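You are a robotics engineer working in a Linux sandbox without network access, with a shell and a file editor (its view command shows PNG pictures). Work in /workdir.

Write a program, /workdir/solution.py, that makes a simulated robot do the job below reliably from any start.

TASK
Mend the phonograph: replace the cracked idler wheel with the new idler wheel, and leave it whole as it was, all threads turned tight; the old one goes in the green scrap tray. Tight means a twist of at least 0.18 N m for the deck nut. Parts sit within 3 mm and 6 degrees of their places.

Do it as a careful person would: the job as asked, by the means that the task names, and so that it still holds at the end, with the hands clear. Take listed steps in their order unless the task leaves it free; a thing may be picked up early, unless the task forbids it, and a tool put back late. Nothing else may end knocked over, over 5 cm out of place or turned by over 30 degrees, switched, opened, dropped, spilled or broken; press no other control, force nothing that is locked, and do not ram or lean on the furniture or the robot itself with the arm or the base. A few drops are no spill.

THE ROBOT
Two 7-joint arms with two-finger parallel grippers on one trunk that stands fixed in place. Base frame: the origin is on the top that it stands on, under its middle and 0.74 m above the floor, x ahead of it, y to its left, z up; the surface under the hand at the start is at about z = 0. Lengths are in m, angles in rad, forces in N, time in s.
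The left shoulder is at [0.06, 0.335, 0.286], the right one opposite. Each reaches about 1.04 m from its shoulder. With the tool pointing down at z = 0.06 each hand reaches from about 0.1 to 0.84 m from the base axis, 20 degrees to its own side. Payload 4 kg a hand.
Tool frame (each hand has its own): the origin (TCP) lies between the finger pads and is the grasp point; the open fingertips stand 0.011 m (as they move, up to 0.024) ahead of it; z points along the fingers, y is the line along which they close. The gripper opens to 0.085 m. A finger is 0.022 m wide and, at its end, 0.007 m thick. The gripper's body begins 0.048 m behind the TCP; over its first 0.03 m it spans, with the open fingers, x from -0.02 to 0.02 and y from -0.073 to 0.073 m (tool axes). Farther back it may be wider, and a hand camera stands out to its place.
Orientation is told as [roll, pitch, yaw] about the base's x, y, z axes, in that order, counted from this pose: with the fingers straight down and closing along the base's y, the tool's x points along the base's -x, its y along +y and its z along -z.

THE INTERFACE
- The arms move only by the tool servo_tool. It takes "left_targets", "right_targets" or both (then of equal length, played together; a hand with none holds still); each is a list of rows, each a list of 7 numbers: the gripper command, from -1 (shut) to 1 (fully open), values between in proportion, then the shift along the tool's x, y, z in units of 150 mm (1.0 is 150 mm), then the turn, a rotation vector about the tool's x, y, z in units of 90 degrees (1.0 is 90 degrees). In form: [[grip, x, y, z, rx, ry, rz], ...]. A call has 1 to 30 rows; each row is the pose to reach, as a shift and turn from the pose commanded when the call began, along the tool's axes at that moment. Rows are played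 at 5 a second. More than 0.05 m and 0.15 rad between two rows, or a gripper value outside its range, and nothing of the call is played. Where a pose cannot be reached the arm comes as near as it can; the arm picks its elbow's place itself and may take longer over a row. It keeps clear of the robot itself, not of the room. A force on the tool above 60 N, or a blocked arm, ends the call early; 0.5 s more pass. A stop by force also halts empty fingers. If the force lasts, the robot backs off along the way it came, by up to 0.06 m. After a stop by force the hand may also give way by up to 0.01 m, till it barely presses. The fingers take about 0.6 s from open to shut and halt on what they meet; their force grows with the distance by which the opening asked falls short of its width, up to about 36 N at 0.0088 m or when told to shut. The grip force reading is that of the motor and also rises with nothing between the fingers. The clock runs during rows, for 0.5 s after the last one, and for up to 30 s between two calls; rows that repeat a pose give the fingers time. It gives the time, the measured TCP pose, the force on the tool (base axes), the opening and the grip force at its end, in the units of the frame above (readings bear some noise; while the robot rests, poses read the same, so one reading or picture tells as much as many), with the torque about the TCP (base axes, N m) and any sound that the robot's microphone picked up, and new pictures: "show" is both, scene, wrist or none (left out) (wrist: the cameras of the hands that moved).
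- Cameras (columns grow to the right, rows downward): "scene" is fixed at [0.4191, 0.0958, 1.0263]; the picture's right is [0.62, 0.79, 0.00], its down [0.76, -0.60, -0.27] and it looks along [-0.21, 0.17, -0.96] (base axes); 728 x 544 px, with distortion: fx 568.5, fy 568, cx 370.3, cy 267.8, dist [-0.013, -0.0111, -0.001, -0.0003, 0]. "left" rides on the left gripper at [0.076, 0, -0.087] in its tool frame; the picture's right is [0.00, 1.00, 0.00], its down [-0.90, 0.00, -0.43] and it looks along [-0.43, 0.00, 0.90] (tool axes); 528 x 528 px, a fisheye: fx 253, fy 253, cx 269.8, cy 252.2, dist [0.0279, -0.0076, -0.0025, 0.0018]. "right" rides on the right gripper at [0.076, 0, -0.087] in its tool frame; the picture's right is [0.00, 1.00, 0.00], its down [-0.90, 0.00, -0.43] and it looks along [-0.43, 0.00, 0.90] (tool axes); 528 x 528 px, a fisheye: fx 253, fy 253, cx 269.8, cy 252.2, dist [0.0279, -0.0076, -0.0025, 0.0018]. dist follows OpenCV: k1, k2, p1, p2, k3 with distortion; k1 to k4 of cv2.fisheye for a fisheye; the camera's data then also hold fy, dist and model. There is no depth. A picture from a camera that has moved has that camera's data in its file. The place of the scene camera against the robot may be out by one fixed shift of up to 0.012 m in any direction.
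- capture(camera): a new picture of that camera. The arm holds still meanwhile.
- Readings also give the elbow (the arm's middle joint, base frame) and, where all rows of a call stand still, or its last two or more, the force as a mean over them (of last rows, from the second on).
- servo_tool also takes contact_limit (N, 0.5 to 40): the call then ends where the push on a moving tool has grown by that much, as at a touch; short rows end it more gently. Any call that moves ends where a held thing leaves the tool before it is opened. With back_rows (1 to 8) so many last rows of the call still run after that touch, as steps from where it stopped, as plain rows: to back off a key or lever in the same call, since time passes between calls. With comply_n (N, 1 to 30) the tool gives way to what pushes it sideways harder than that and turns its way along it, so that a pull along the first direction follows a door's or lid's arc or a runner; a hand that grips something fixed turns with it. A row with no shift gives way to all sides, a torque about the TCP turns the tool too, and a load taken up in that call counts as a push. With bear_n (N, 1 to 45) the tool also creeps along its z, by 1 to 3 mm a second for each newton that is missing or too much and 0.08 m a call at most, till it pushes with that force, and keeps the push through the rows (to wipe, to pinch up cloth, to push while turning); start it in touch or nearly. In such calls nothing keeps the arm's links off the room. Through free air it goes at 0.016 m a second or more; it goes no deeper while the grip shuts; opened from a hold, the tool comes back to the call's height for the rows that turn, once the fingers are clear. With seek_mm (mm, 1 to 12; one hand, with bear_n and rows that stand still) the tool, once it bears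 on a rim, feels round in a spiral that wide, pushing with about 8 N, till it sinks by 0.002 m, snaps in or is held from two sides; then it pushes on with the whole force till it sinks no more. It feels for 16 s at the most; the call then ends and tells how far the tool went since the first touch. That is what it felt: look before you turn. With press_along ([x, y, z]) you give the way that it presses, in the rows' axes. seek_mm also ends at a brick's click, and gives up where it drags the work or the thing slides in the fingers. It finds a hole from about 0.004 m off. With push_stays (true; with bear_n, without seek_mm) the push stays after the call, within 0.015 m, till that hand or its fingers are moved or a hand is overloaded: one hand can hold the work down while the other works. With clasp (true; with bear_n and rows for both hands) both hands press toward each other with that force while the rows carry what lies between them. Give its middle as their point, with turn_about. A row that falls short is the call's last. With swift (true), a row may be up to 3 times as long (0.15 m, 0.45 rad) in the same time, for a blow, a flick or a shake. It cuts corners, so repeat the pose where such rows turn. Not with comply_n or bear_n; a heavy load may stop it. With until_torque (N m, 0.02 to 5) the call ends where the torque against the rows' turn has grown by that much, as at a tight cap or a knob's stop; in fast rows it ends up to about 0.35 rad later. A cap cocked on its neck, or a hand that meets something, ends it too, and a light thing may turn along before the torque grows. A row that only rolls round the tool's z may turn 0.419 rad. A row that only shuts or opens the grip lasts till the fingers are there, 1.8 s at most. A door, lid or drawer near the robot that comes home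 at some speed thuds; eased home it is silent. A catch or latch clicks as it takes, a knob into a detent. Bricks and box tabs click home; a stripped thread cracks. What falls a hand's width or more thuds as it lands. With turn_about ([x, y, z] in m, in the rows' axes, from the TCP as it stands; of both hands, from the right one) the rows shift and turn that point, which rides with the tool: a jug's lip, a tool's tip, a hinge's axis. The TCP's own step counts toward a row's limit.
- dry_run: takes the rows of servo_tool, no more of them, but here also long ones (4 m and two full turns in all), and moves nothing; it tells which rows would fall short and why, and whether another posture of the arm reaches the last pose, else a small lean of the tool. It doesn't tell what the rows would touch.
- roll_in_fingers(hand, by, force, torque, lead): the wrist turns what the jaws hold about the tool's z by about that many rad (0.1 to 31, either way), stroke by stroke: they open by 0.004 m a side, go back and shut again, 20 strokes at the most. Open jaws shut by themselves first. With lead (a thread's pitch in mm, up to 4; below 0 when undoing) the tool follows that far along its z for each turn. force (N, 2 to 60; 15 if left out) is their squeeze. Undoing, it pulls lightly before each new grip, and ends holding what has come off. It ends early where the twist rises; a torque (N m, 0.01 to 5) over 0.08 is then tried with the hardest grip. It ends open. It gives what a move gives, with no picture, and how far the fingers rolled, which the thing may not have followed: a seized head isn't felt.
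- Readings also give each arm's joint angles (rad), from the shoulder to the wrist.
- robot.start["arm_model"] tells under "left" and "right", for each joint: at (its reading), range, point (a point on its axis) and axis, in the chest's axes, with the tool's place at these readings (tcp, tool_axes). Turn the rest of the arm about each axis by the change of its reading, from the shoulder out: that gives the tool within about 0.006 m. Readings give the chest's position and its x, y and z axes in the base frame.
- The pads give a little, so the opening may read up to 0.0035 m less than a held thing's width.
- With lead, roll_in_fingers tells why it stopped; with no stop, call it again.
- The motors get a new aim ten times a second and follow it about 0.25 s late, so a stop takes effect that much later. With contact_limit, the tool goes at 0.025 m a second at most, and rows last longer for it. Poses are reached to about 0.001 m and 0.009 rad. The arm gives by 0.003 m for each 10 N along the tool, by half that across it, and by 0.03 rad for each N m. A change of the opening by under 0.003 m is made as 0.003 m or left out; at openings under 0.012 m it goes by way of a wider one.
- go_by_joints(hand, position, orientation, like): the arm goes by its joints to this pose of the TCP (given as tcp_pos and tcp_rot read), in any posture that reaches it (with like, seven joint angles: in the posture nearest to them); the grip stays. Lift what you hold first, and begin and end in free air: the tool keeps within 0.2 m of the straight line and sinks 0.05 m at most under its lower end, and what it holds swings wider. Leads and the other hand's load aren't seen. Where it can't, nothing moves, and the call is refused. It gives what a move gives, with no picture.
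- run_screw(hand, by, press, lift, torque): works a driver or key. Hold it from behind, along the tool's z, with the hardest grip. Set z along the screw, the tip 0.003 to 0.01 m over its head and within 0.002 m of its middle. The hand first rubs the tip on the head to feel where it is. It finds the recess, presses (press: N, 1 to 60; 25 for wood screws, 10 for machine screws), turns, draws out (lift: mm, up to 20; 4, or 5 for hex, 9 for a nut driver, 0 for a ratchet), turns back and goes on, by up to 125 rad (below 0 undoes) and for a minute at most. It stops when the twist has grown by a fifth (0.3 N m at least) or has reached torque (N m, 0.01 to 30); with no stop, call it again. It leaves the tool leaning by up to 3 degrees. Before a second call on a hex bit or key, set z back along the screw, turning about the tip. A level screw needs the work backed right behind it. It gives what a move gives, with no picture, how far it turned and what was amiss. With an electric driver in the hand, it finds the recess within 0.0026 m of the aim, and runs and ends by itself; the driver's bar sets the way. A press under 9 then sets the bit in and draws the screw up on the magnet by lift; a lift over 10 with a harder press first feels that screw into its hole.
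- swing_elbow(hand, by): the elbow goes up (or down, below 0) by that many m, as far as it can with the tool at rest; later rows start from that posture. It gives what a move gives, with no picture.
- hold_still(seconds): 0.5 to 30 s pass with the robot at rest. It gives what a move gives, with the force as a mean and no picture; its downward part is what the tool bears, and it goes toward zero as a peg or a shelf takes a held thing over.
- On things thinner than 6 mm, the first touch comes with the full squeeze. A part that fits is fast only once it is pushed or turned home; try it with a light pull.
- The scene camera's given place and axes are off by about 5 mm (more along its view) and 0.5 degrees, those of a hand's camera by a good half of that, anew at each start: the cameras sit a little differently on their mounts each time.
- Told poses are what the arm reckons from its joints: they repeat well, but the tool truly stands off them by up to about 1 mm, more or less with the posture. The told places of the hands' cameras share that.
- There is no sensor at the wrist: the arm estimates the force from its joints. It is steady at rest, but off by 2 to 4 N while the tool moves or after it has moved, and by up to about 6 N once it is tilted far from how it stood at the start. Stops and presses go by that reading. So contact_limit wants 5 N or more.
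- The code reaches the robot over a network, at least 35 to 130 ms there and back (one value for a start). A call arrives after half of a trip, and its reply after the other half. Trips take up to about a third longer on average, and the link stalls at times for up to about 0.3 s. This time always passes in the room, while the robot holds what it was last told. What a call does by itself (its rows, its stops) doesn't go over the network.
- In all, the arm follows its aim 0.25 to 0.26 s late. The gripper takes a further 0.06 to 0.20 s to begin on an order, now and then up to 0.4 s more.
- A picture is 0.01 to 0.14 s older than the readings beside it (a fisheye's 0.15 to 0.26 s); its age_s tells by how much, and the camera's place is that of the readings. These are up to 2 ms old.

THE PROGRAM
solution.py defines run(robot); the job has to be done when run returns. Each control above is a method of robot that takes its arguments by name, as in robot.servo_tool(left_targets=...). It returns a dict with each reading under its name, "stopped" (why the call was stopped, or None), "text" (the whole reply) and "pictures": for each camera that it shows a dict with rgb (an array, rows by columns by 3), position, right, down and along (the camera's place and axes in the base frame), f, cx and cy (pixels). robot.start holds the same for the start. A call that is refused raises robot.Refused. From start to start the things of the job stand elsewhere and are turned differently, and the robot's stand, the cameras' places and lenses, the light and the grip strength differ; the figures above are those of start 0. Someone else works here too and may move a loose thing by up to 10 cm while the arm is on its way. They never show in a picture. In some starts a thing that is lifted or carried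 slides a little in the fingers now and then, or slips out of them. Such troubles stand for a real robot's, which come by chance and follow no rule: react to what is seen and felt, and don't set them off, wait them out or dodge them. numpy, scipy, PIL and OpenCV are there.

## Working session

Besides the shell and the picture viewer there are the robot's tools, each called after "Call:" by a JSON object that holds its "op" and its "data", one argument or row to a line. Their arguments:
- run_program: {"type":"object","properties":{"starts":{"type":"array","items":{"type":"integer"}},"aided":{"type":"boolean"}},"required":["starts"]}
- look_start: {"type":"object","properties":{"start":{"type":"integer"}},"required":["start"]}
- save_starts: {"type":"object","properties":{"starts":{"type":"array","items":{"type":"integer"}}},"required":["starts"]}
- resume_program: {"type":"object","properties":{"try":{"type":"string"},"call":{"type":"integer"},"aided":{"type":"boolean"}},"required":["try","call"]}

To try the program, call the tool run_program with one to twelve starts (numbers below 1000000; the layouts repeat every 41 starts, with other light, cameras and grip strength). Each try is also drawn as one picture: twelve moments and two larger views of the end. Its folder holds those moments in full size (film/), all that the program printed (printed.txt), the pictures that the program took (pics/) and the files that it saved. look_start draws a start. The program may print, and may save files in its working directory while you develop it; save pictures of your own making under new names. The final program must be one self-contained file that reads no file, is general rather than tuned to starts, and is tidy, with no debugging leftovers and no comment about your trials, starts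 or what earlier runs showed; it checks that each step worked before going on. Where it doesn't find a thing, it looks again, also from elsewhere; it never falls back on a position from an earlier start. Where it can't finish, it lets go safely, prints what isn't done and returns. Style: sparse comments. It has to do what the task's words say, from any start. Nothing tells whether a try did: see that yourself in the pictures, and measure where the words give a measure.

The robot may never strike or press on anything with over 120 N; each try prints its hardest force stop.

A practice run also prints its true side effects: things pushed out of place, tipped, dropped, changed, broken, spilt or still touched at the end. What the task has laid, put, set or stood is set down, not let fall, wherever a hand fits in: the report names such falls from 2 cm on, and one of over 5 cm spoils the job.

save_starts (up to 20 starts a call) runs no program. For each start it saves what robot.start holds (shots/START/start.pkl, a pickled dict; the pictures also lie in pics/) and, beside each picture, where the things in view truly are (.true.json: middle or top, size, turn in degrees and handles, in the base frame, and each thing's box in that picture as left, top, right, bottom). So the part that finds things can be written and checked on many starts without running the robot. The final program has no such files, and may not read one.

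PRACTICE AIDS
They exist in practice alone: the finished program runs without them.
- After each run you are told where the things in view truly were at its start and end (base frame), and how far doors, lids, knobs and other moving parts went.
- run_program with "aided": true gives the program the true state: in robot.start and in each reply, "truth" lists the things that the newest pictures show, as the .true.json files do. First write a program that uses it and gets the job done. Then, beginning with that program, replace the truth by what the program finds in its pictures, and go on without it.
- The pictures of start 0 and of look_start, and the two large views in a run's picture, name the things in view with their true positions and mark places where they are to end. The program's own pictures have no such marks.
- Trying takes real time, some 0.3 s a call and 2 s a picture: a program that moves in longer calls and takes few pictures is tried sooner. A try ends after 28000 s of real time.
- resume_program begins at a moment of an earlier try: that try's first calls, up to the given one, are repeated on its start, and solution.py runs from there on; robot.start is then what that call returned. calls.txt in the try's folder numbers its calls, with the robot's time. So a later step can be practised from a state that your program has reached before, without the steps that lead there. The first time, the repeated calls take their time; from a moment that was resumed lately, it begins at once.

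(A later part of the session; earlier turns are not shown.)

View /workdir/pics/lay.png

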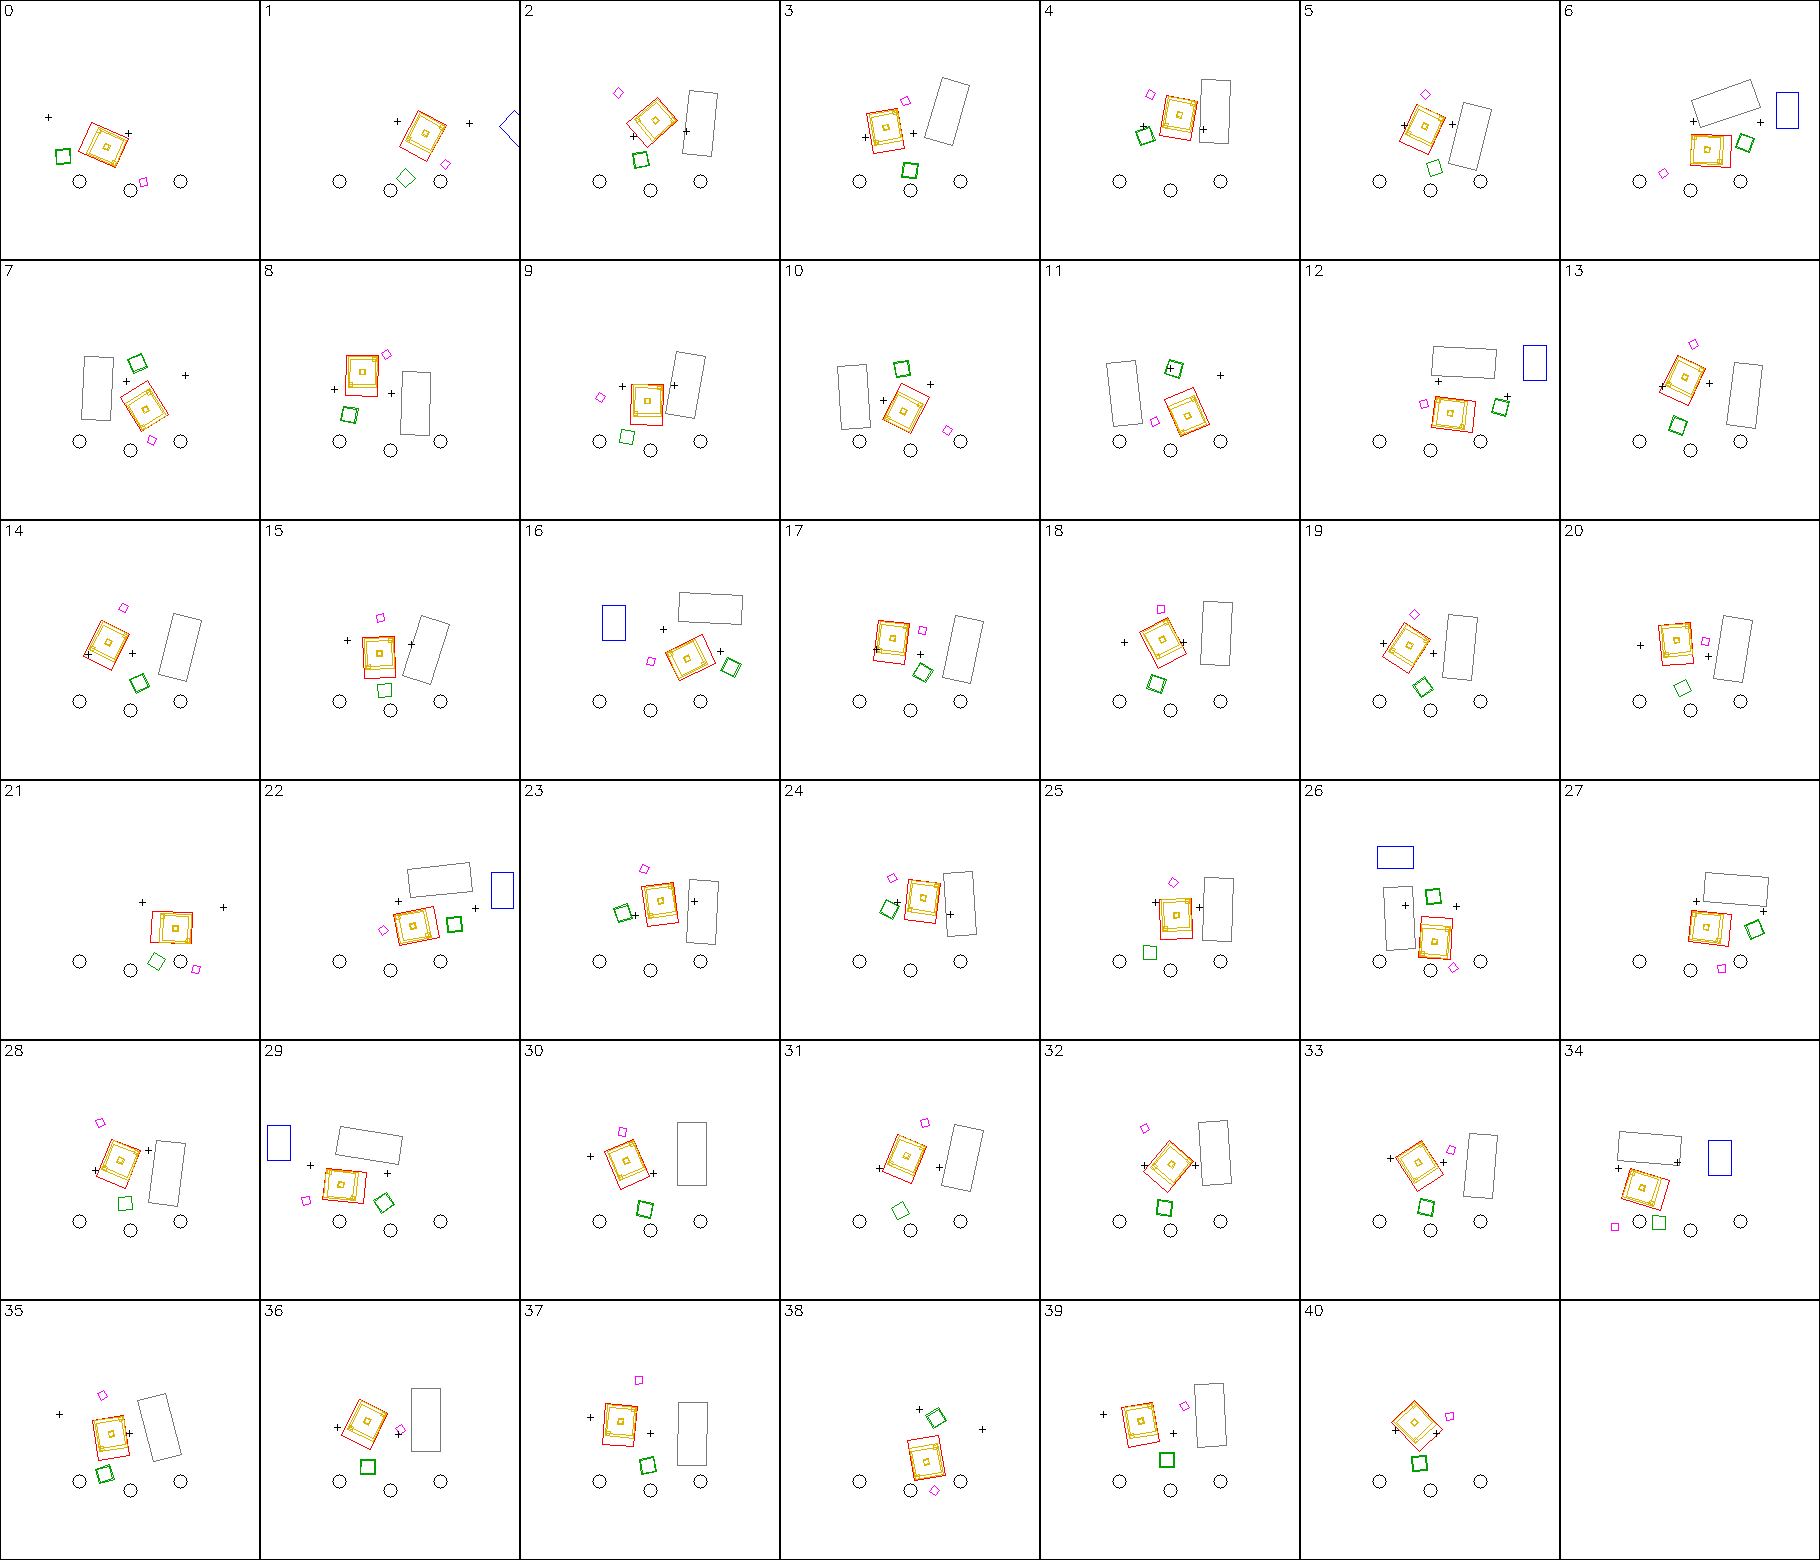

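View /workdir/pics/m1.png

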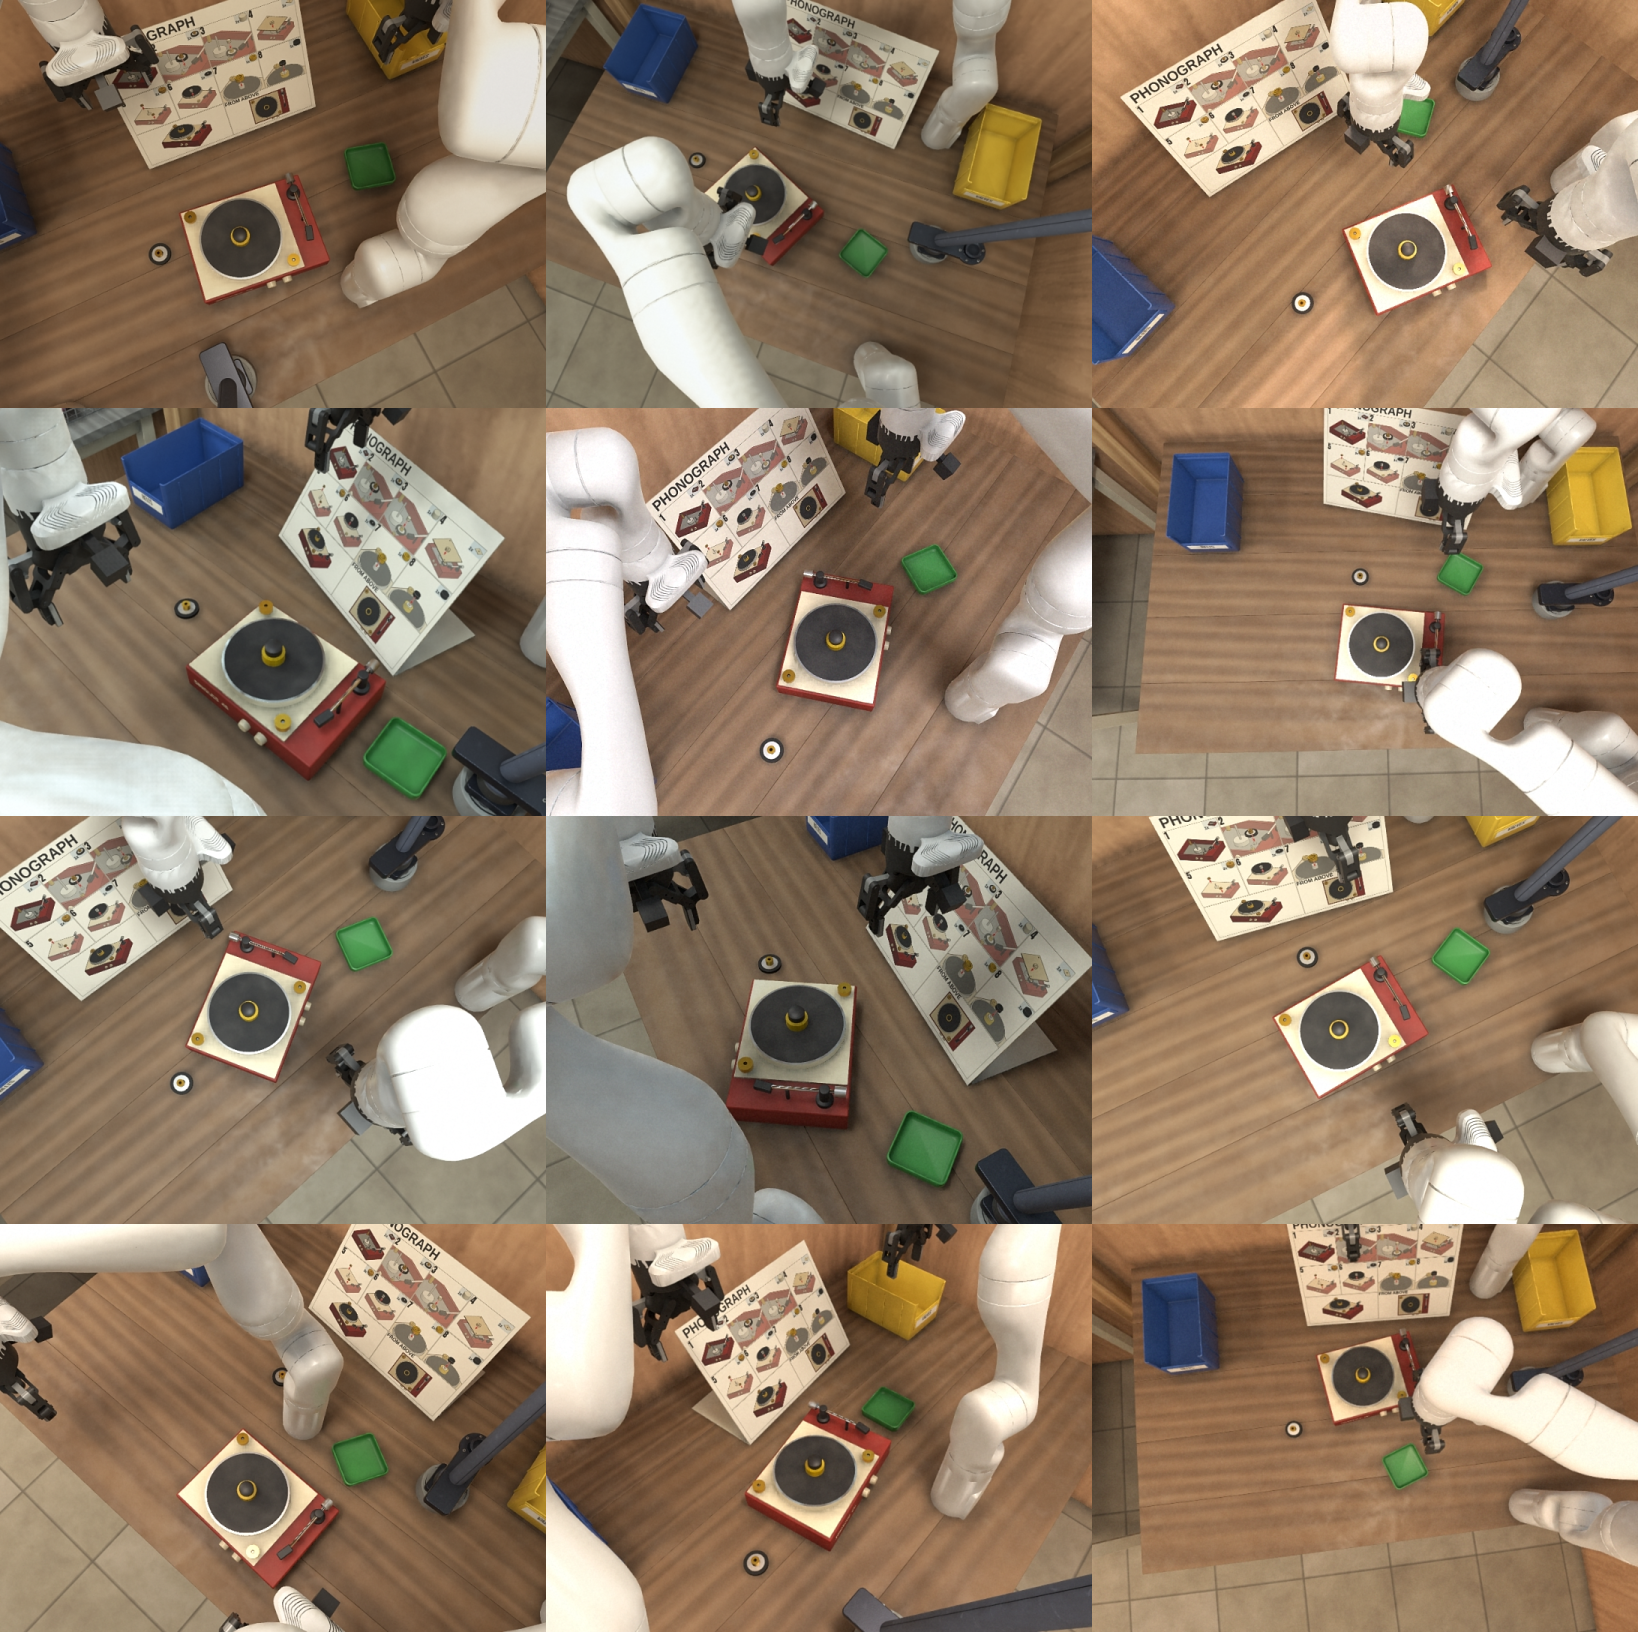

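View /workdir/pics/m2.png

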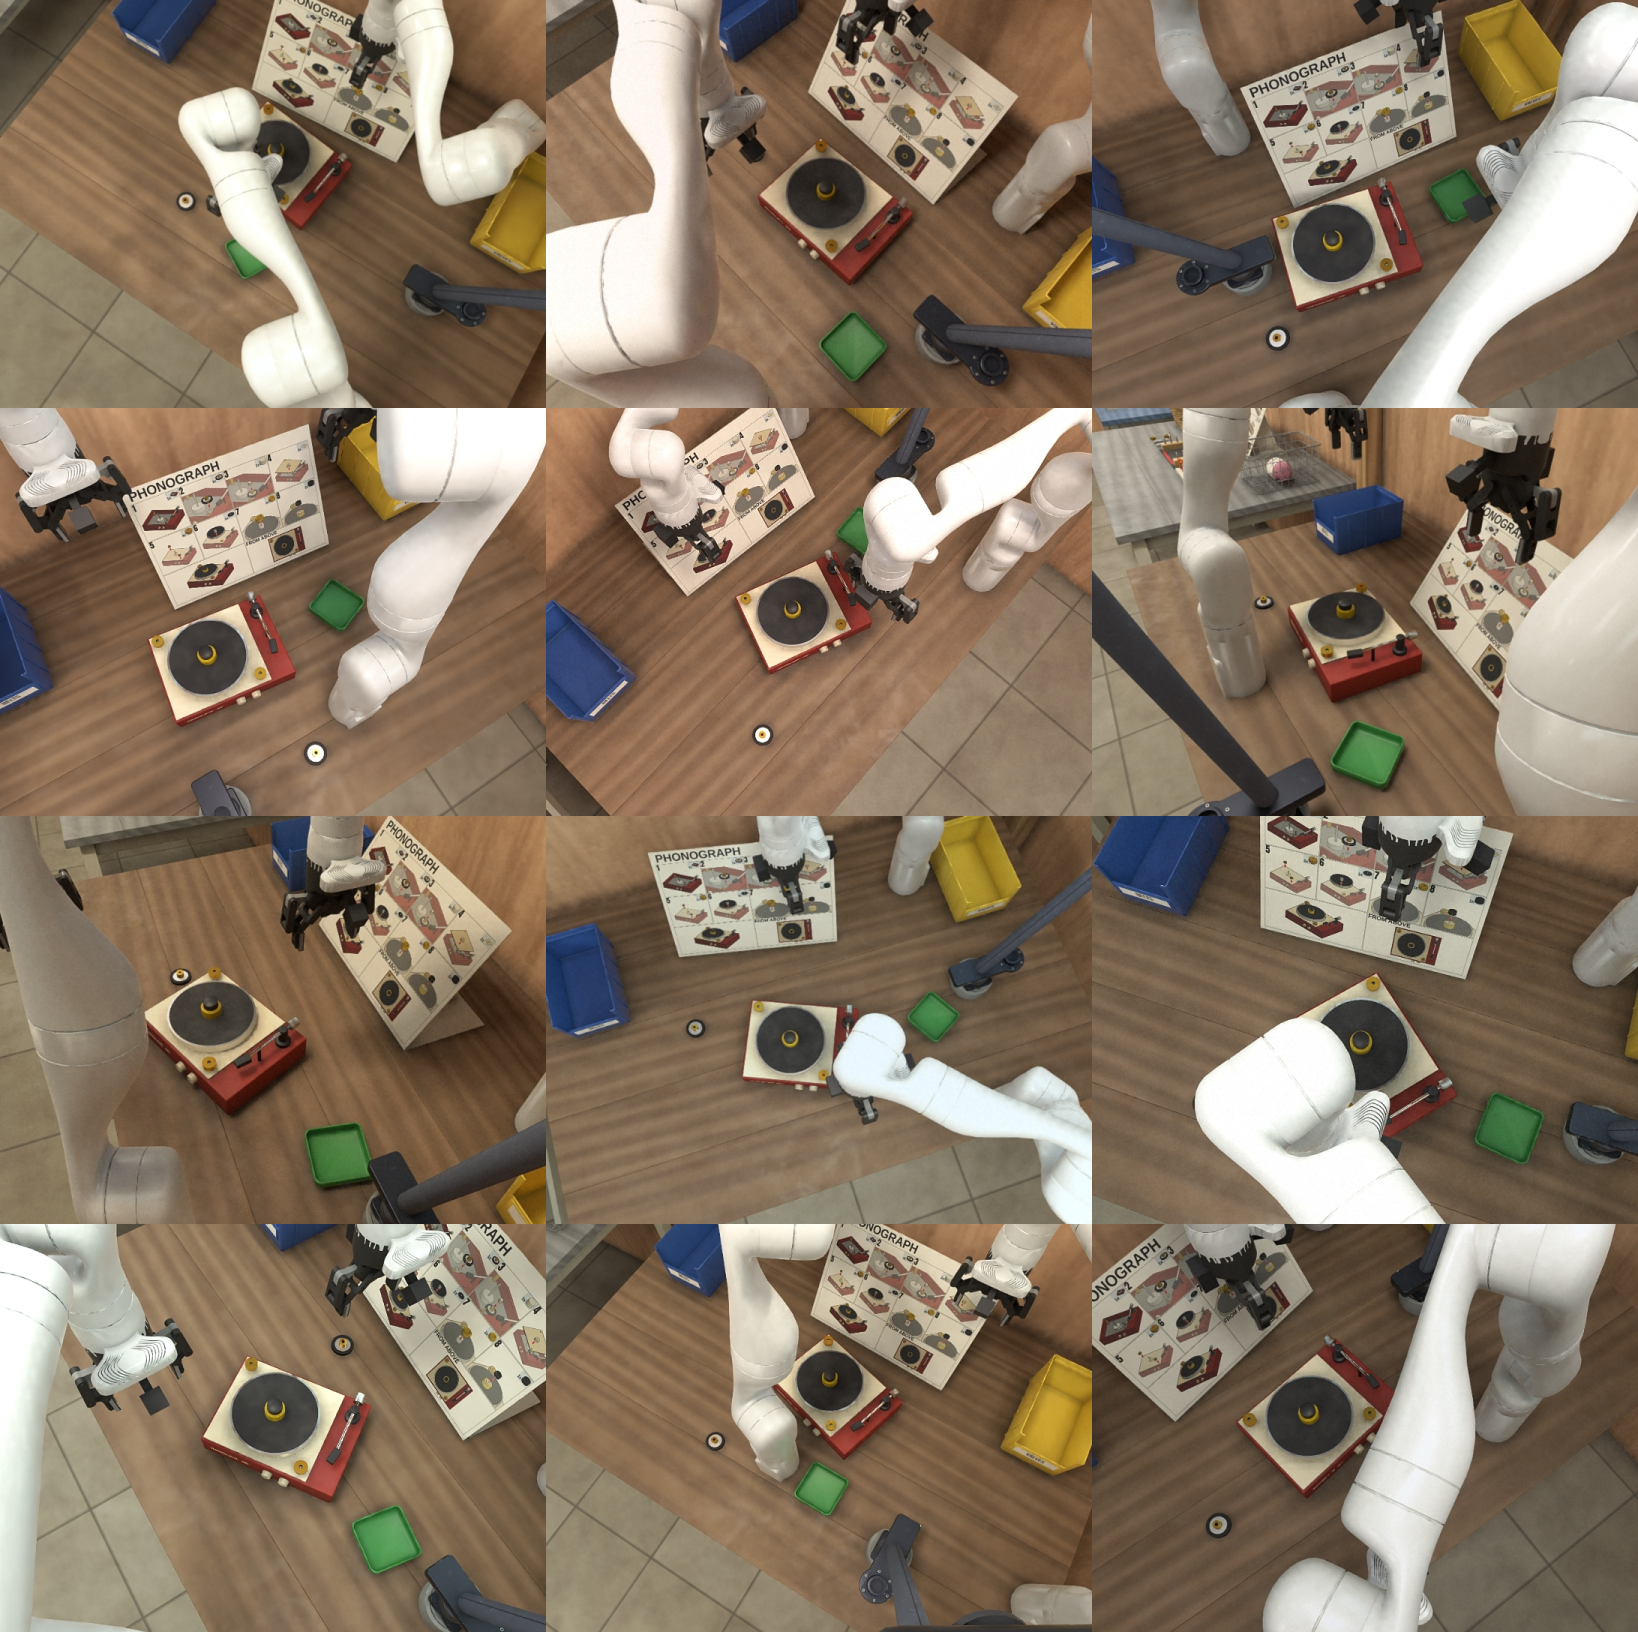

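```bash
mkdir -p /workdir/dev && cd /workdir && cat > dev/base.py <<'E'
import numpy as np, cv2, pickle
from scipy.spatial.transform import Rotation as Rot
R0 = np.diag([-1.0, 1.0, -1.0])
def rpy2R(rpy): return Rot.from_euler('xyz', rpy).as_matrix() @ R0
def R2rpy(R): return Rot.from_matrix(R @ R0).as_euler('xyz')
def down(yaw): return rpy2R([0,0,yaw])
class X:
    def __init__(s, robot):
        s.r = robot; s.last = robot.start; s.grip={'left':1.0,'right':1.0}; s.n=0
        s.cmd={h:s.pose(h) for h in ('left','right')}
    def pose(s,h): return np.array(s.last[h+'_tcp_pos']), rpy2R(s.last[h+'_tcp_rot'])
    def log(s,tag,h):
        L=s.last
        print(tag,'t',L.get('time_s'),'pos',L[h+'_tcp_pos'],'rot',L[h+'_tcp_rot'],'F',L[h+'_ft_force'],'T',L[h+'_wrist_torque'],'w',L[h+'_grip_width'],'gf',L[h+'_grasp_force'],'q',L[h+'_joint angles'],'stop',L['stopped'])
    def call(s,name,**kw):
        r=getattr(s.r,name)(**kw)
        s.last={**s.last,**r}
        return r
    def move(s,h,p=None,R=None,grip=None,step=0.04,astep=0.13,hold=0,**kw):
        p0,Ra=s.cmd[h]
        p=p0 if p is None else np.array(p,float); R=Ra if R is None else R
        if grip is not None: s.grip[h]=grip
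        rv=Rot.from_matrix(Ra.T@R).as_rotvec()
        n=int(max(1,np.ceil(np.linalg.norm(p-p0)/step),np.ceil(np.linalg.norm(rv)/astep)))
        poses=[(p0+(p-p0)*k/n,Ra@Rot.from_rotvec(rv*k/n).as_matrix()) for k in range(1,n+1)]+[(p,R)]*hold
        for i in range(0,len(poses),30):
            pc,Rc=s.cmd[h]
            rows=[[s.grip[h],*(Rc.T@(q-pc)/0.15),*(Rot.from_matrix(Rc.T@Q).as_rotvec()/(np.pi/2))] for q,Q in poses[i:i+30]]
            r=s.call('servo_tool',**{h+'_targets':[[float(v) for v in w] for w in rows]},**kw)
            s.cmd[h]=poses[min(i+29,len(poses)-1)]
            if r['stopped']:
                s.cmd[h]=s.pose(h); break
        return r
    def goj(s,h,p,R,**kw):
        r=s.call('go_by_joints',hand=h,position=[float(v) for v in p],orientation=[float(v) for v in R2rpy(R)],**kw)
        s.cmd[h]=(np.array(p,float),R); return r
    def snap(s,c,name=None):
        r=s.r.capture(camera=c)
        pic=r['pictures'][c]
        s.n+=1
        pickle.dump({**pic,'truth':r.get('truth'),'read':{k:v for k,v in s.last.items() if k not in('pictures','arm_model')}},open(f'{name or s.n}.pkl','wb'))
        return pic
    def truth(s,name):
        return [t for t in s.r.start['truth'] if t['name']==name]
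CAM=np.array([0.076,0,-0.087]); CAX=np.array([[0,1,0],[-0.903,0,-0.4295],[-0.4295,0,0.903]]).T
def cam_pose(c,along,downv):
    a=np.array(along,float);a/=np.linalg.norm(a); d=np.array(downv,float); d-=a*(d@a); d/=np.linalg.norm(d)
    C=np.stack([np.cross(d,a),d,a],1); R=C@CAX.T
    R=Rot.from_matrix(R).as_matrix()
    return np.array(c)-R@CAM,R
E
cat > dev/e1.py <<'E'
def run(robot):
    x=X(robot)
    print(robot.start['truth'])
    c=np.array([0.523,-0.249,0.133]); a=np.radians(164)
    ex=np.array([np.cos(a),np.sin(a),0]); ey=np.array([-np.sin(a),np.cos(a),0]); ez=np.array([0,0,1.])
    n=-0.81*ey+0.59*ez; up=0.59*ey+0.81*ez
    h='right'
    x.move('left',[0.25,0.5,0.4])
    for i,(u,v,d) in enumerate([(0,0.03,0.26),(-0.11,0.07,0.16),(0.0,0.07,0.16),(0.11,0.07,0.16),(0.11,0.0,0.17),(-0.11,0.0,0.17)]):
        p,R=cam_pose(c+n*d+u*ex+v*up,-n,up)
        print(p,R2rpy(R))
        try:
            if i==0: x.goj(h,p,R)
            else: x.move(h,p,R)
        except robot.Refused as e: print(e); return
        x.log('m',h); x.snap(h)
    print(x.last['text'])
E
cat dev/base.py dev/e1.py > solution.py
```

```text
(no output)
```

Call:
{"op": "run_program", "data": {
  "starts": [3],
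  "aided": true
}}

```text
start 3: the program ran to its end; ended at 14 s after 13 calls; force stops 0; side effects: none; picture: runs/004_start3/film.png
truly, at the start (base frame, m): phonograph case middle [0.392, 0.161, 0.053], turned -170.0 degrees; new idler wheel middle [0.591, 0.03, 0.009], turned 20.0 degrees; deck plate middle [0.417, 0.161, 0.064], turned -170.0 degrees; turntable platter middle [0.417, 0.161, 0.079], turned -170.0 degrees; singles adaptor ring middle [0.417, 0.161, 0.086], turned -170.0 degrees; deck nut middle [0.516, 0.1, 0.067], turned -170.0 degrees; deck nut middle [0.318, 0.222, 0.067], turned -170.0 degrees; spindle cap middle [0.417, 0.161, 0.104], turned -170.0 degrees; green scrap tray top [0.132, 0.0, 0.004], turned -5.0 degrees; leaflet middle [0.523, -0.249, 0.133], turned 164.0 degrees; scrap tray middle [0.132, 0.0, 0.011], turned 175.0 degrees
truly, at the end (base frame, m): phonograph case middle [0.392, 0.161, 0.053], turned -170.0 degrees; new idler wheel middle [0.591, 0.03, 0.009], turned 20.0 degrees; deck plate middle [0.417, 0.161, 0.064], turned -170.0 degrees; turntable platter middle [0.417, 0.161, 0.079], turned -170.0 degrees; singles adaptor ring middle [0.417, 0.161, 0.086], turned -170.0 degrees; deck nut middle [0.516, 0.1, 0.067], turned -170.0 degrees; deck nut middle [0.318, 0.222, 0.067], turned -170.0 degrees; spindle cap middle [0.417, 0.161, 0.104], turned -170.0 degrees; green scrap tray top [0.132, 0.0, 0.004], turned -5.0 degrees; leaflet middle [0.523, -0.249, 0.133], turned 164.0 degrees; parts bin middle [0.94, -0.28, 0.063], turned 180.0 degrees
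_z': [0.0, 0.265]}, {'name': 'scrap tray', 'centre': [0.132, 0.0, 0.011], 'size': [0.1, 0.1, 0.022], 'yaw': 175.0, 'tilt': 0, 'foot_top_z': [0.0, 0.022]}]
[ 0.54631945 -0.16767541  0.27049396] [ 0.         -0.49729861 -1.85004901]
m t 6.5 pos [0.5469, -0.1676, 0.2699] rot [-0.004, -0.496, -1.847] F [0.3, 0.3, 0.6] T [-0.06, -0.07, 0.18] w 0.0851 gf 0.0 q [0.716, 0.805, 0.48, 0.932, 0.065, 1.758, 0.979] stop None
[ 0.62322657 -0.2985435   0.24389396] [ 0.         -0.49729861 -1.85004901]
m t 8.0 pos [0.6233, -0.2983, 0.2434] rot [-0.007, -0.494, -1.845] F [0.6, 0.9, 1.1] T [-0.02, -0.15, 0.15] w 0.0851 gf 0.1 q [0.45, 0.874, 0.466, 0.871, 0.103, 1.649, 1.19] stop None
[ 0.51748778 -0.26822339  0.24389396] [ 0.         -0.49729861 -1.85004901]
m t 9.3 pos [0.5174, -0.268, 0.2443] rot [0.002, -0.494, -1.845] F [2.0, 1.7, 2.9] T [-0.02, 0.14, 0.08] w 0.0851 gf 0.0 q [0.663, 0.642, 0.494, 1.335, 0.145, 1.47, 1.044] stop None
[ 0.411749   -0.23790328  0.24389396] [ 0.         -0.49729861 -1.85004901]
m t 10.5 pos [0.4119, -0.2385, 0.244] rot [0.002, -0.494, -1.847] F [0.9, 0.9, 2.4] T [0.09, -0.06, 0.11] w 0.0851 gf 0.0 q [0.874, 0.463, 0.499, 1.642, 0.173, 1.401, 0.853] stop None
[ 0.42536548 -0.19041695  0.19309396] [ 0.         -0.49729861 -1.85004901]
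m t 11.7 pos [0.4254, -0.19, 0.1927] rot [-0.003, -0.498, -1.845] F [-0.7, -0.4, 0.4] T [0.02, -0.2, 0.26] w 0.0851 gf 0.0 q [0.888, 0.606, 0.452, 1.581, 0.11, 1.353, 0.789] stop None
[ 0.63684305 -0.25105717  0.19309396] [ 0.         -0.49729861 -1.85004901]
m t 13.5 pos [0.6368, -0.2517, 0.1923] rot [-0.007, -0.496, -1.845] F [0.9, -0.9, 1.0] T [0.24, 0.12, 0.05] w 0.0851 gf 0.0 q [0.485, 0.986, 0.438, 0.796, 0.075, 1.644, 1.101] stop None
time_s: 13.5
left_tcp_pos: [0.2493, 0.4998, 0.3998]
left_tcp_rot: [0.0, -0.002, 0.0]
left_ft_force: [0.5, 0.0, 0.0]
left_wrist_torque: [0.08, 0.14, -0.26]
left_grip_width: 0.0851
left_grasp_force: 0.1
left_joint angles: [1.157, -0.696, 0.871, 1.712, 0.539, 1.874, 2.901]
left_elbow: [-0.0401, 0.5771, 0.612]
right_tcp_pos: [0.6368, -0.2517, 0.1923]
right_tcp_rot: [-0.007, -0.496, -1.845]
right_ft_force: [0.9, -0.9, 1.0]
right_wrist_torque: [0.24, 0.12, 0.05]
right_grip_width: 0.0851
right_grasp_force: 0.0
right_joint angles: [0.485, 0.986, 0.438, 0.796, 0.075, 1.644, 1.101]
right_elbow: [0.374, -0.171, 0.516]
right joints allow a turn about the tool's z of: [4.538, -2.094]
chest position: [-0.0, -0.0001, 0.2858]
chest axes: [[1.0, 0.0, 0.0], [0.0, 1.0, 0.0], [0.0, 0.0, 1.0]]
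```

```bash
cd /workdir; ls -R runs/004_start3 | head -60; cat runs/004_start3/calls.txt; cat > dev/vis.py <<'E'
import numpy as np, cv2, pickle
def project(pic,P):
    P=np.asarray(P,float); d=P-pic['position']
    x,y,z=d@pic['right'],d@pic['down'],d@pic['along']; k=pic['dist']
    if pic['model']=='fisheye':
        r=np.hypot(x,y)+1e-12; t=np.arctan2(r,z); t2=t*t
        s=t*(1+t2*(k[0]+t2*(k[1]+t2*(k[2]+t2*k[3]))))/r
        u,v=x*s,y*s
    else:
        a,b=x/z,y/z; r2=a*a+b*b; s=1+r2*(k[0]+r2*(k[1]+r2*k[4]))
        u=a*s+2*k[2]*a*b+k[3]*(r2+2*a*a); v=b*s+k[2]*(r2+2*b*b)+2*k[3]*a*b
    return np.stack([pic['f']*u+pic['cx'],pic['fy']*v+pic['cy']],-1)
def warp(pic,o,ex,ey,w,h,res):
    U,V=np.meshgrid((np.arange(int(w/res))+.5)*res-w/2,(np.arange(int(h/res))+.5)*res-h/2)
    P=np.array(o)+U[...,None]*np.array(ex)+V[...,None]*np.array(ey)
    m=project(pic,P).astype(np.float32)
    return cv2.remap(pic['rgb'],m[...,0],m[...,1],cv2.INTER_CUBIC)
def load(p): return pickle.load(open(p,'rb'))
def save(n,im): cv2.imwrite('/workdir/pics/'+n+'.png',np.ascontiguousarray(im[...,::-1]))
E
python3 -c "
import sys; sys.path.insert(0,'dev')
from vis import *
import glob
fs=sorted(glob.glob('runs/004_start3/**/?.pkl',recursive=True)); print(fs)
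c=np.array([0.523,-0.249,0.133]); a=np.radians(164)
ex=np.array([np.cos(a),np.sin(a),0]); ey=np.array([-np.sin(a),np.cos(a),0]); ez=np.array([0,0,1.])
up=0.59*ey+0.81*ez
ims=[warp(load(fs[i]),c+up*v+ex*u,ex,-up,.2,.15,.00025) for i,u,v in ((1,-.11,.07),(3,.1,.07),(5,-.11,-.02),(4,.1,-.02))]
save('a',np.vstack([np.hstack(ims[:2]),np.hstack(ims[2:])]))
"
```

```text
runs/004_start3:
1.pkl
2.pkl
3.pkl
4.pkl
5.pkl
6.pkl
calls.txt
film
film.png
pics
printed.txt
solution.py

runs/004_start3/film:
00_0s.png
01_0s.png
02_7s.png
03_7s.png
04_7s.png
05_7s.png
06_12s.png
07_12s.png
08_12s.png
09_12s.png
10_14s.png
11_14s.png

runs/004_start3/pics:
000_left.json
000_left.png
000_right.json
000_right.png
000_scene.json
000_scene.png
004_right.json
004_right.png
006_right.json
006_right.png
008_right.json
008_right.png
010_right.json
010_right.png
013_right.json
013_right.png
015_right.json
015_right.png
1 1.8 s servo_tool
2 6.5 s go_by_joints
3 6.6 s capture
4 8.0 s servo_tool
5 8.1 s capture
6 9.3 s servo_tool
7 9.3 s capture
8 10.5 s servo_tool
9 10.6 s capture
10 11.7 s servo_tool
11 11.7 s capture
12 13.5 s servo_tool
13 13.5 s capture
['runs/004_start3/1.pkl', 'runs/004_start3/2.pkl', 'runs/004_start3/3.pkl', 'runs/004_start3/4.pkl', 'runs/004_start3/5.pkl', 'runs/004_start3/6.pkl']
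```

View /workdir/pics/a.png

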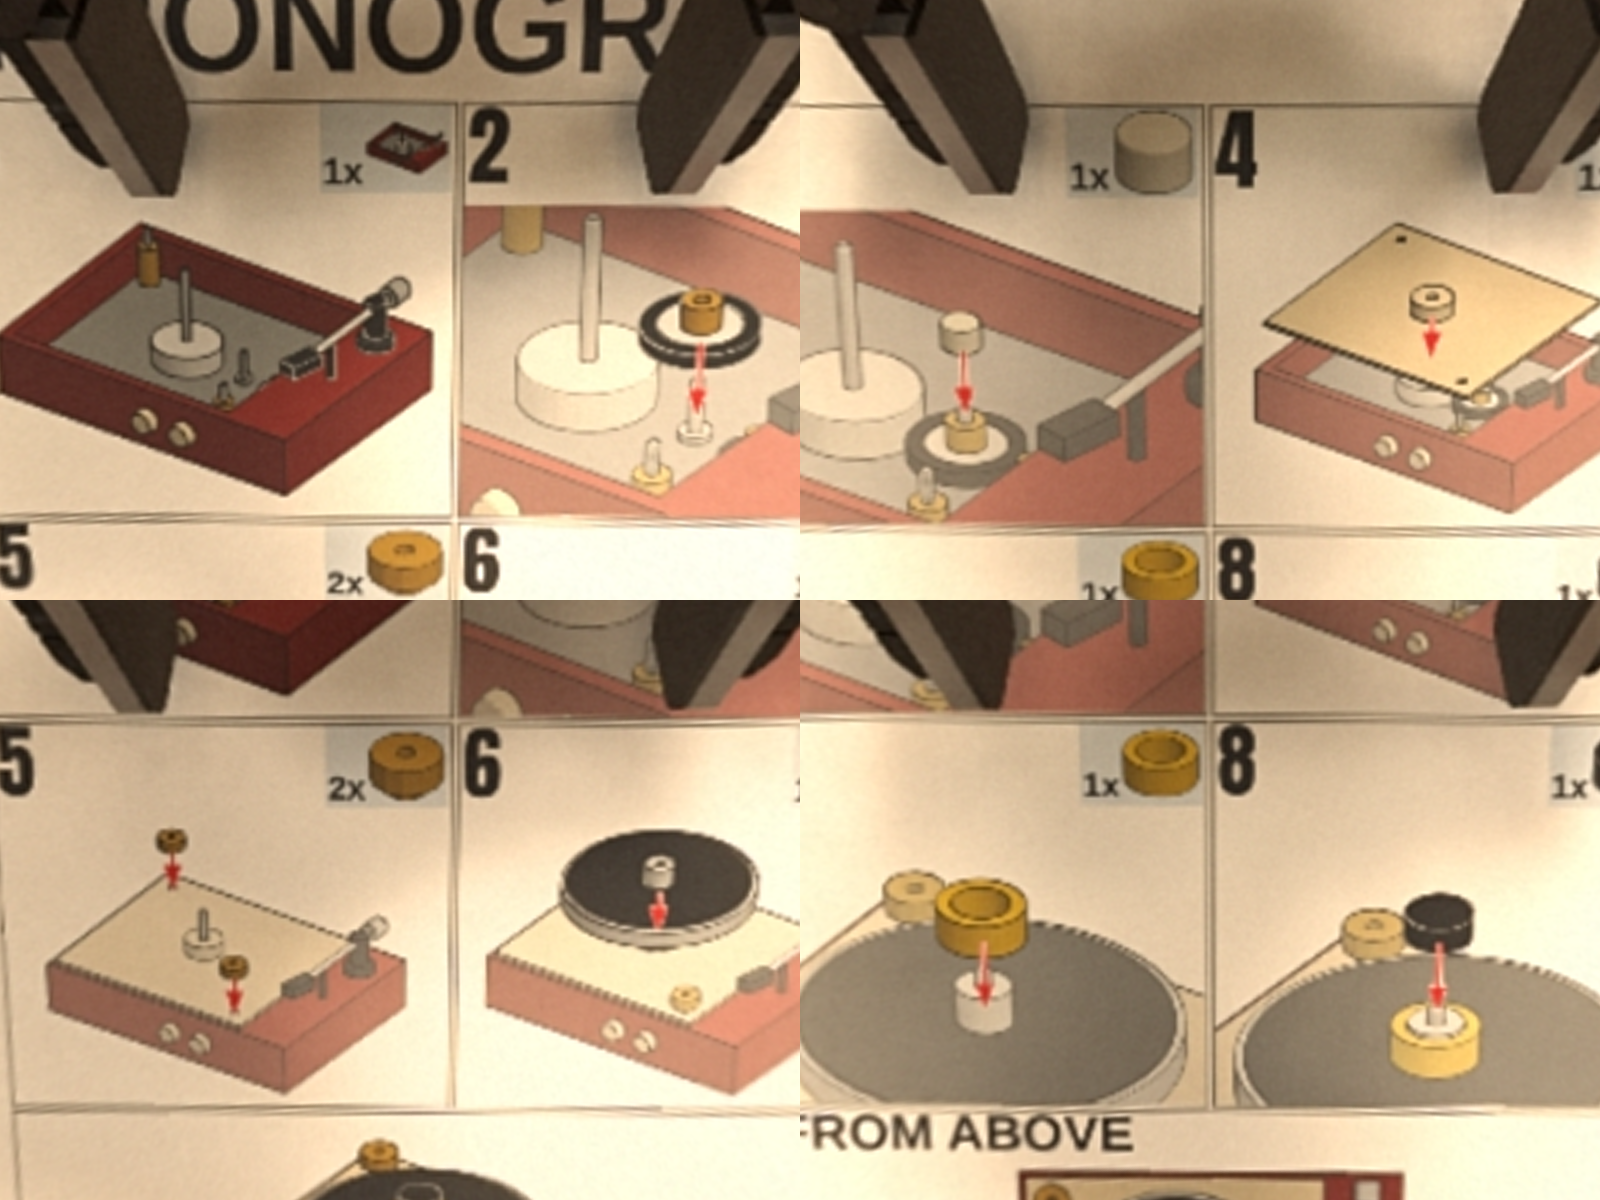

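```bash
cd /workdir && cat > dev/e2.py <<'E'
def G(w): return w/0.085*2-1
def run(robot):
    x=X(robot); h='left'
    c=np.array([0.417,0.161]); 
    x.move('right',[0.3,-0.3,0.42])
    for i,yaw in enumerate([0,1.57,-1.57]):
        x.move(h,[*c,0.16],down(yaw)); x.log('look',h); x.snap(h)
    x.move(h,[*c,0.14],down(0),grip=G(0.05))
    x.move(h,[*c,0.108],step=0.015,hold=1); x.log('at cap',h); x.snap(h)
    x.move(h,grip=-1); x.log('shut',h); x.snap(h)
    for k in range(1,12):
        x.move(h,[*c,0.108+0.002*k],hold=2); x.log('pull',h)
        print(x.last['text'].split('chest axes')[1][60:])
    x.move(h,[*c,0.16]); x.log('up',h); x.snap(h); x.snap('scene')
    print(x.last['text'])
E
cat dev/base.py dev/e2.py > solution.py
```

```text
(no output)
```

Call:
{"op": "run_program", "data": {
  "starts": [3],
  "aided": true
}}

```text
start 3: the program ran to its end; ended at 34 s after 26 calls; force stops 0; side effects: rp adaptor is still touched; picture: runs/005_start3/film.png
truly, at the start (base frame, m): phonograph case middle [0.392, 0.161, 0.053], turned -170.0 degrees; new idler wheel middle [0.591, 0.03, 0.009], turned 20.0 degrees; deck plate middle [0.417, 0.161, 0.064], turned -170.0 degrees; turntable platter middle [0.417, 0.161, 0.079], turned -170.0 degrees; singles adaptor ring middle [0.417, 0.161, 0.086], turned -170.0 degrees; deck nut middle [0.516, 0.1, 0.067], turned -170.0 degrees; deck nut middle [0.318, 0.222, 0.067], turned -170.0 degrees; spindle cap middle [0.417, 0.161, 0.104], turned -170.0 degrees; green scrap tray top [0.132, 0.0, 0.004], turned -5.0 degrees; leaflet middle [0.523, -0.249, 0.133], turned 164.0 degrees; scrap tray middle [0.132, 0.0, 0.011], turned 175.0 degrees
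truly, at the end (base frame, m): phonograph case middle [0.392, 0.161, 0.053], turned -170.0 degrees; new idler wheel middle [0.591, 0.03, 0.009], turned 20.0 degrees; deck plate middle [0.417, 0.161, 0.064], turned -170.0 degrees; turntable platter middle [0.418, 0.16, 0.079], turned -170.0 degrees; singles adaptor ring middle [0.418, 0.161, 0.138], turned -170.0 degrees; deck nut middle [0.516, 0.1, 0.067], turned -170.0 degrees; deck nut middle [0.318, 0.222, 0.067], turned -170.0 degrees; spindle cap middle [0.417, 0.161, 0.154], turned -175.0 degrees; green scrap tray top [0.132, 0.0, 0.004], turned -5.0 degrees; scrap tray middle [0.132, 0.0, 0.011], turned 175.0 degrees; leaflet middle [0.523, -0.249, 0.133], turned 164.0 degrees
[0.4177, 0.1603, 0.1165] rot [0.0, -0.004, -0.001] F [1.7, -0.1, -1.5] T [-0.27, -0.02, -0.16] w 0.0373 gf 39.5 q [-0.349, 1.185, -1.614, 1.932, 1.197, 1.477, 1.569] stop None
 pop
pull t 25.7 pos [0.4165, 0.1605, 0.1184] rot [0.001, -0.002, -0.001] F [-0.2, 0.6, -1.3] T [-0.23, -0.02, -0.18] w 0.0373 gf 39.7 q [-0.349, 1.182, -1.618, 1.93, 1.192, 1.48, 1.571] stop None

pull t 26.9 pos [0.4166, 0.1606, 0.1203] rot [0.0, -0.002, -0.001] F [-1.0, 0.7, -1.6] T [-0.24, -0.14, -0.25] w 0.0373 gf 39.6 q [-0.351, 1.18, -1.621, 1.929, 1.187, 1.482, 1.573] stop None

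pull t 28.1 pos [0.4165, 0.1607, 0.1221] rot [0.0, -0.002, -0.001] F [-0.8, 0.1, -1.6] T [-0.07, -0.12, -0.24] w 0.0373 gf 40.3 q [-0.351, 1.176, -1.623, 1.927, 1.183, 1.484, 1.574] stop None

pull t 29.2 pos [0.4167, 0.1605, 0.1242] rot [0.0, -0.002, -0.001] F [0.0, 0.8, -2.3] T [-0.28, 0.03, -0.27] w 0.0373 gf 39.9 q [-0.351, 1.173, -1.627, 1.923, 1.18, 1.485, 1.576] stop None

pull t 30.4 pos [0.4168, 0.1607, 0.1259] rot [0.001, -0.002, -0.001] F [-0.3, 0.6, -1.9] T [-0.3, 0.07, -0.25] w 0.0373 gf 40.2 q [-0.353, 1.169, -1.628, 1.922, 1.175, 1.487, 1.578] stop None

pull t 31.5 pos [0.4168, 0.1604, 0.128] rot [0.001, -0.002, -0.001] F [-0.9, 0.4, -2.0] T [-0.19, -0.07, -0.3] w 0.0373 gf 39.8 q [-0.353, 1.166, -1.632, 1.92, 1.171, 1.491, 1.58] stop None

pull t 32.7 pos [0.4166, 0.1606, 0.13] rot [0.001, -0.002, -0.001] F [-0.4, 0.0, -1.9] T [-0.12, 0.02, -0.25] w 0.0373 gf 40.1 q [-0.353, 1.162, -1.634, 1.916, 1.168, 1.492, 1.583] stop None

up t 33.4 pos [0.417, 0.1608, 0.1604] rot [0.0, -0.002, -0.001] F [-0.6, 0.9, -0.8] T [-0.13, -0.1, -0.24] w 0.0373 gf 39.9 q [-0.361, 1.126, -1.689, 1.876, 1.114, 1.545, 1.607] stop None
time_s: 33.4
left_tcp_pos: [0.417, 0.1608, 0.1604]
left_tcp_rot: [0.0, -0.002, -0.001]
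left_ft_force: [-0.6, 0.9, -0.8]
left_wrist_torque: [-0.13, -0.1, -0.24]
left_grip_width: 0.0373
left_grasp_force: 39.9
left_joint angles: [-0.361, 1.126, -1.689, 1.876, 1.114, 1.545, 1.607]
left_elbow: [0.4082, 0.475, 0.473]
right_tcp_pos: [0.3004, -0.2992, 0.4197]
right_tcp_rot: [0.0, 0.0, 0.0]
right_ft_force: [-0.8, -0.3, -0.8]
right_wrist_torque: [0.01, -0.19, -0.03]
right_grip_width: 0.0851
right_grasp_force: 0.0
right_joint angles: [0.436, -0.182, 0.241, 1.655, 0.042, 1.663, 2.948]
right_elbow: [-0.005, -0.3668, 0.7001]
left joints allow a turn about the tool's z of: [1.571, -6.283]
chest position: [-0.0, -0.0001, 0.2858]
chest axes: [[1.0, 0.0, 0.0], [0.0, 1.0, 0.0], [0.0, 0.0, 1.0]]
```

```bash
cd /workdir && grep -v '^$' runs/005_start3/printed.txt | cut -c1-150 | head -14; python3 -c "
import sys; sys.path.insert(0,'dev')
from vis import *
ims=[load(f'runs/005_start3/{i}.pkl')['rgb'] for i in (1,2,3,4,5,6)]
save('a',np.vstack([np.hstack(ims[:3]),np.hstack(ims[3:])]))
"
```

```text
look t 4.9 pos [0.4174, 0.1613, 0.1604] rot [0.002, 0.002, 0.002] F [-0.4, 0.1, 0.3] T [-0.13, 0.06, -0.07] w 0.0851 gf 0.0 q [0.944, 0.44, 0.693, 1.9
look t 8.1 pos [0.4175, 0.1609, 0.1608] rot [0.002, 0.0, 1.573] F [0.7, 0.7, 0.0] T [-0.21, 0.23, -0.24] w 0.0851 gf 0.0 q [1.114, 0.515, 0.965, 1.922
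look t 14.1 pos [0.4178, 0.1612, 0.1601] rot [-0.002, -0.005, -1.569] F [-0.2, -0.3, -0.8] T [-0.05, 0.02, -0.05] w 0.0851 gf 0.1 q [-0.307, 1.328, -1
at cap t 18.7 pos [0.4164, 0.1607, 0.1079] rot [0.001, -0.002, -0.001] F [0.1, 1.3, 0.2] T [-0.28, 0.18, 0.08] w 0.0505 gf 0.0 q [-0.347, 1.201, -1.60
shut t 19.9 pos [0.4165, 0.1608, 0.1081] rot [0.001, -0.002, -0.001] F [0.1, 1.5, 0.6] T [-0.3, 0.19, 0.07] w 0.0373 gf 39.8 q [-0.347, 1.201, -1.604,
pull t 21.1 pos [0.4165, 0.1607, 0.11] rot [0.0, -0.002, -0.001] F [0.1, 1.2, 0.4] T [-0.26, 0.15, -0.1] w 0.0373 gf 40.3 q [-0.347, 1.197, -1.607, 1.
pull t 22.3 pos [0.4162, 0.1607, 0.1105] rot [0.001, 0.0, -0.001] F [-0.8, 0.9, -4.6] T [-0.25, 0.1, -0.12] w 0.0373 gf 39.2 q [-0.347, 1.196, -1.607,
pull t 23.4 pos [0.4164, 0.1607, 0.1105] rot [0.001, 0.0, -0.001] F [-2.7, 1.3, -11.0] T [-0.26, 0.12, -0.13] w 0.0373 gf 39.3 q [-0.347, 1.196, -1.60
, 1.0]]
pull t 24.6 pos [0.4177, 0.1603, 0.1165] rot [0.0, -0.004, -0.001] F [1.7, -0.1, -1.5] T [-0.27, -0.02, -0.16] w 0.0373 gf 39.5 q [-0.349, 1.185, -1.6
 pop
pull t 25.7 pos [0.4165, 0.1605, 0.1184] rot [0.001, -0.002, -0.001] F [-0.2, 0.6, -1.3] T [-0.23, -0.02, -0.18] w 0.0373 gf 39.7 q [-0.349, 1.182, -1
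pull t 26.9 pos [0.4166, 0.1606, 0.1203] rot [0.0, -0.002, -0.001] F [-1.0, 0.7, -1.6] T [-0.24, -0.14, -0.25] w 0.0373 gf 39.6 q [-0.351, 1.18, -1.62
pull t 28.1 pos [0.4165, 0.1607, 0.1221] rot [0.0, -0.002, -0.001] F [-0.8, 0.1, -1.6] T [-0.07, -0.12, -0.24] w 0.0373 gf 40.3 q [-0.351, 1.176, -1.6
```

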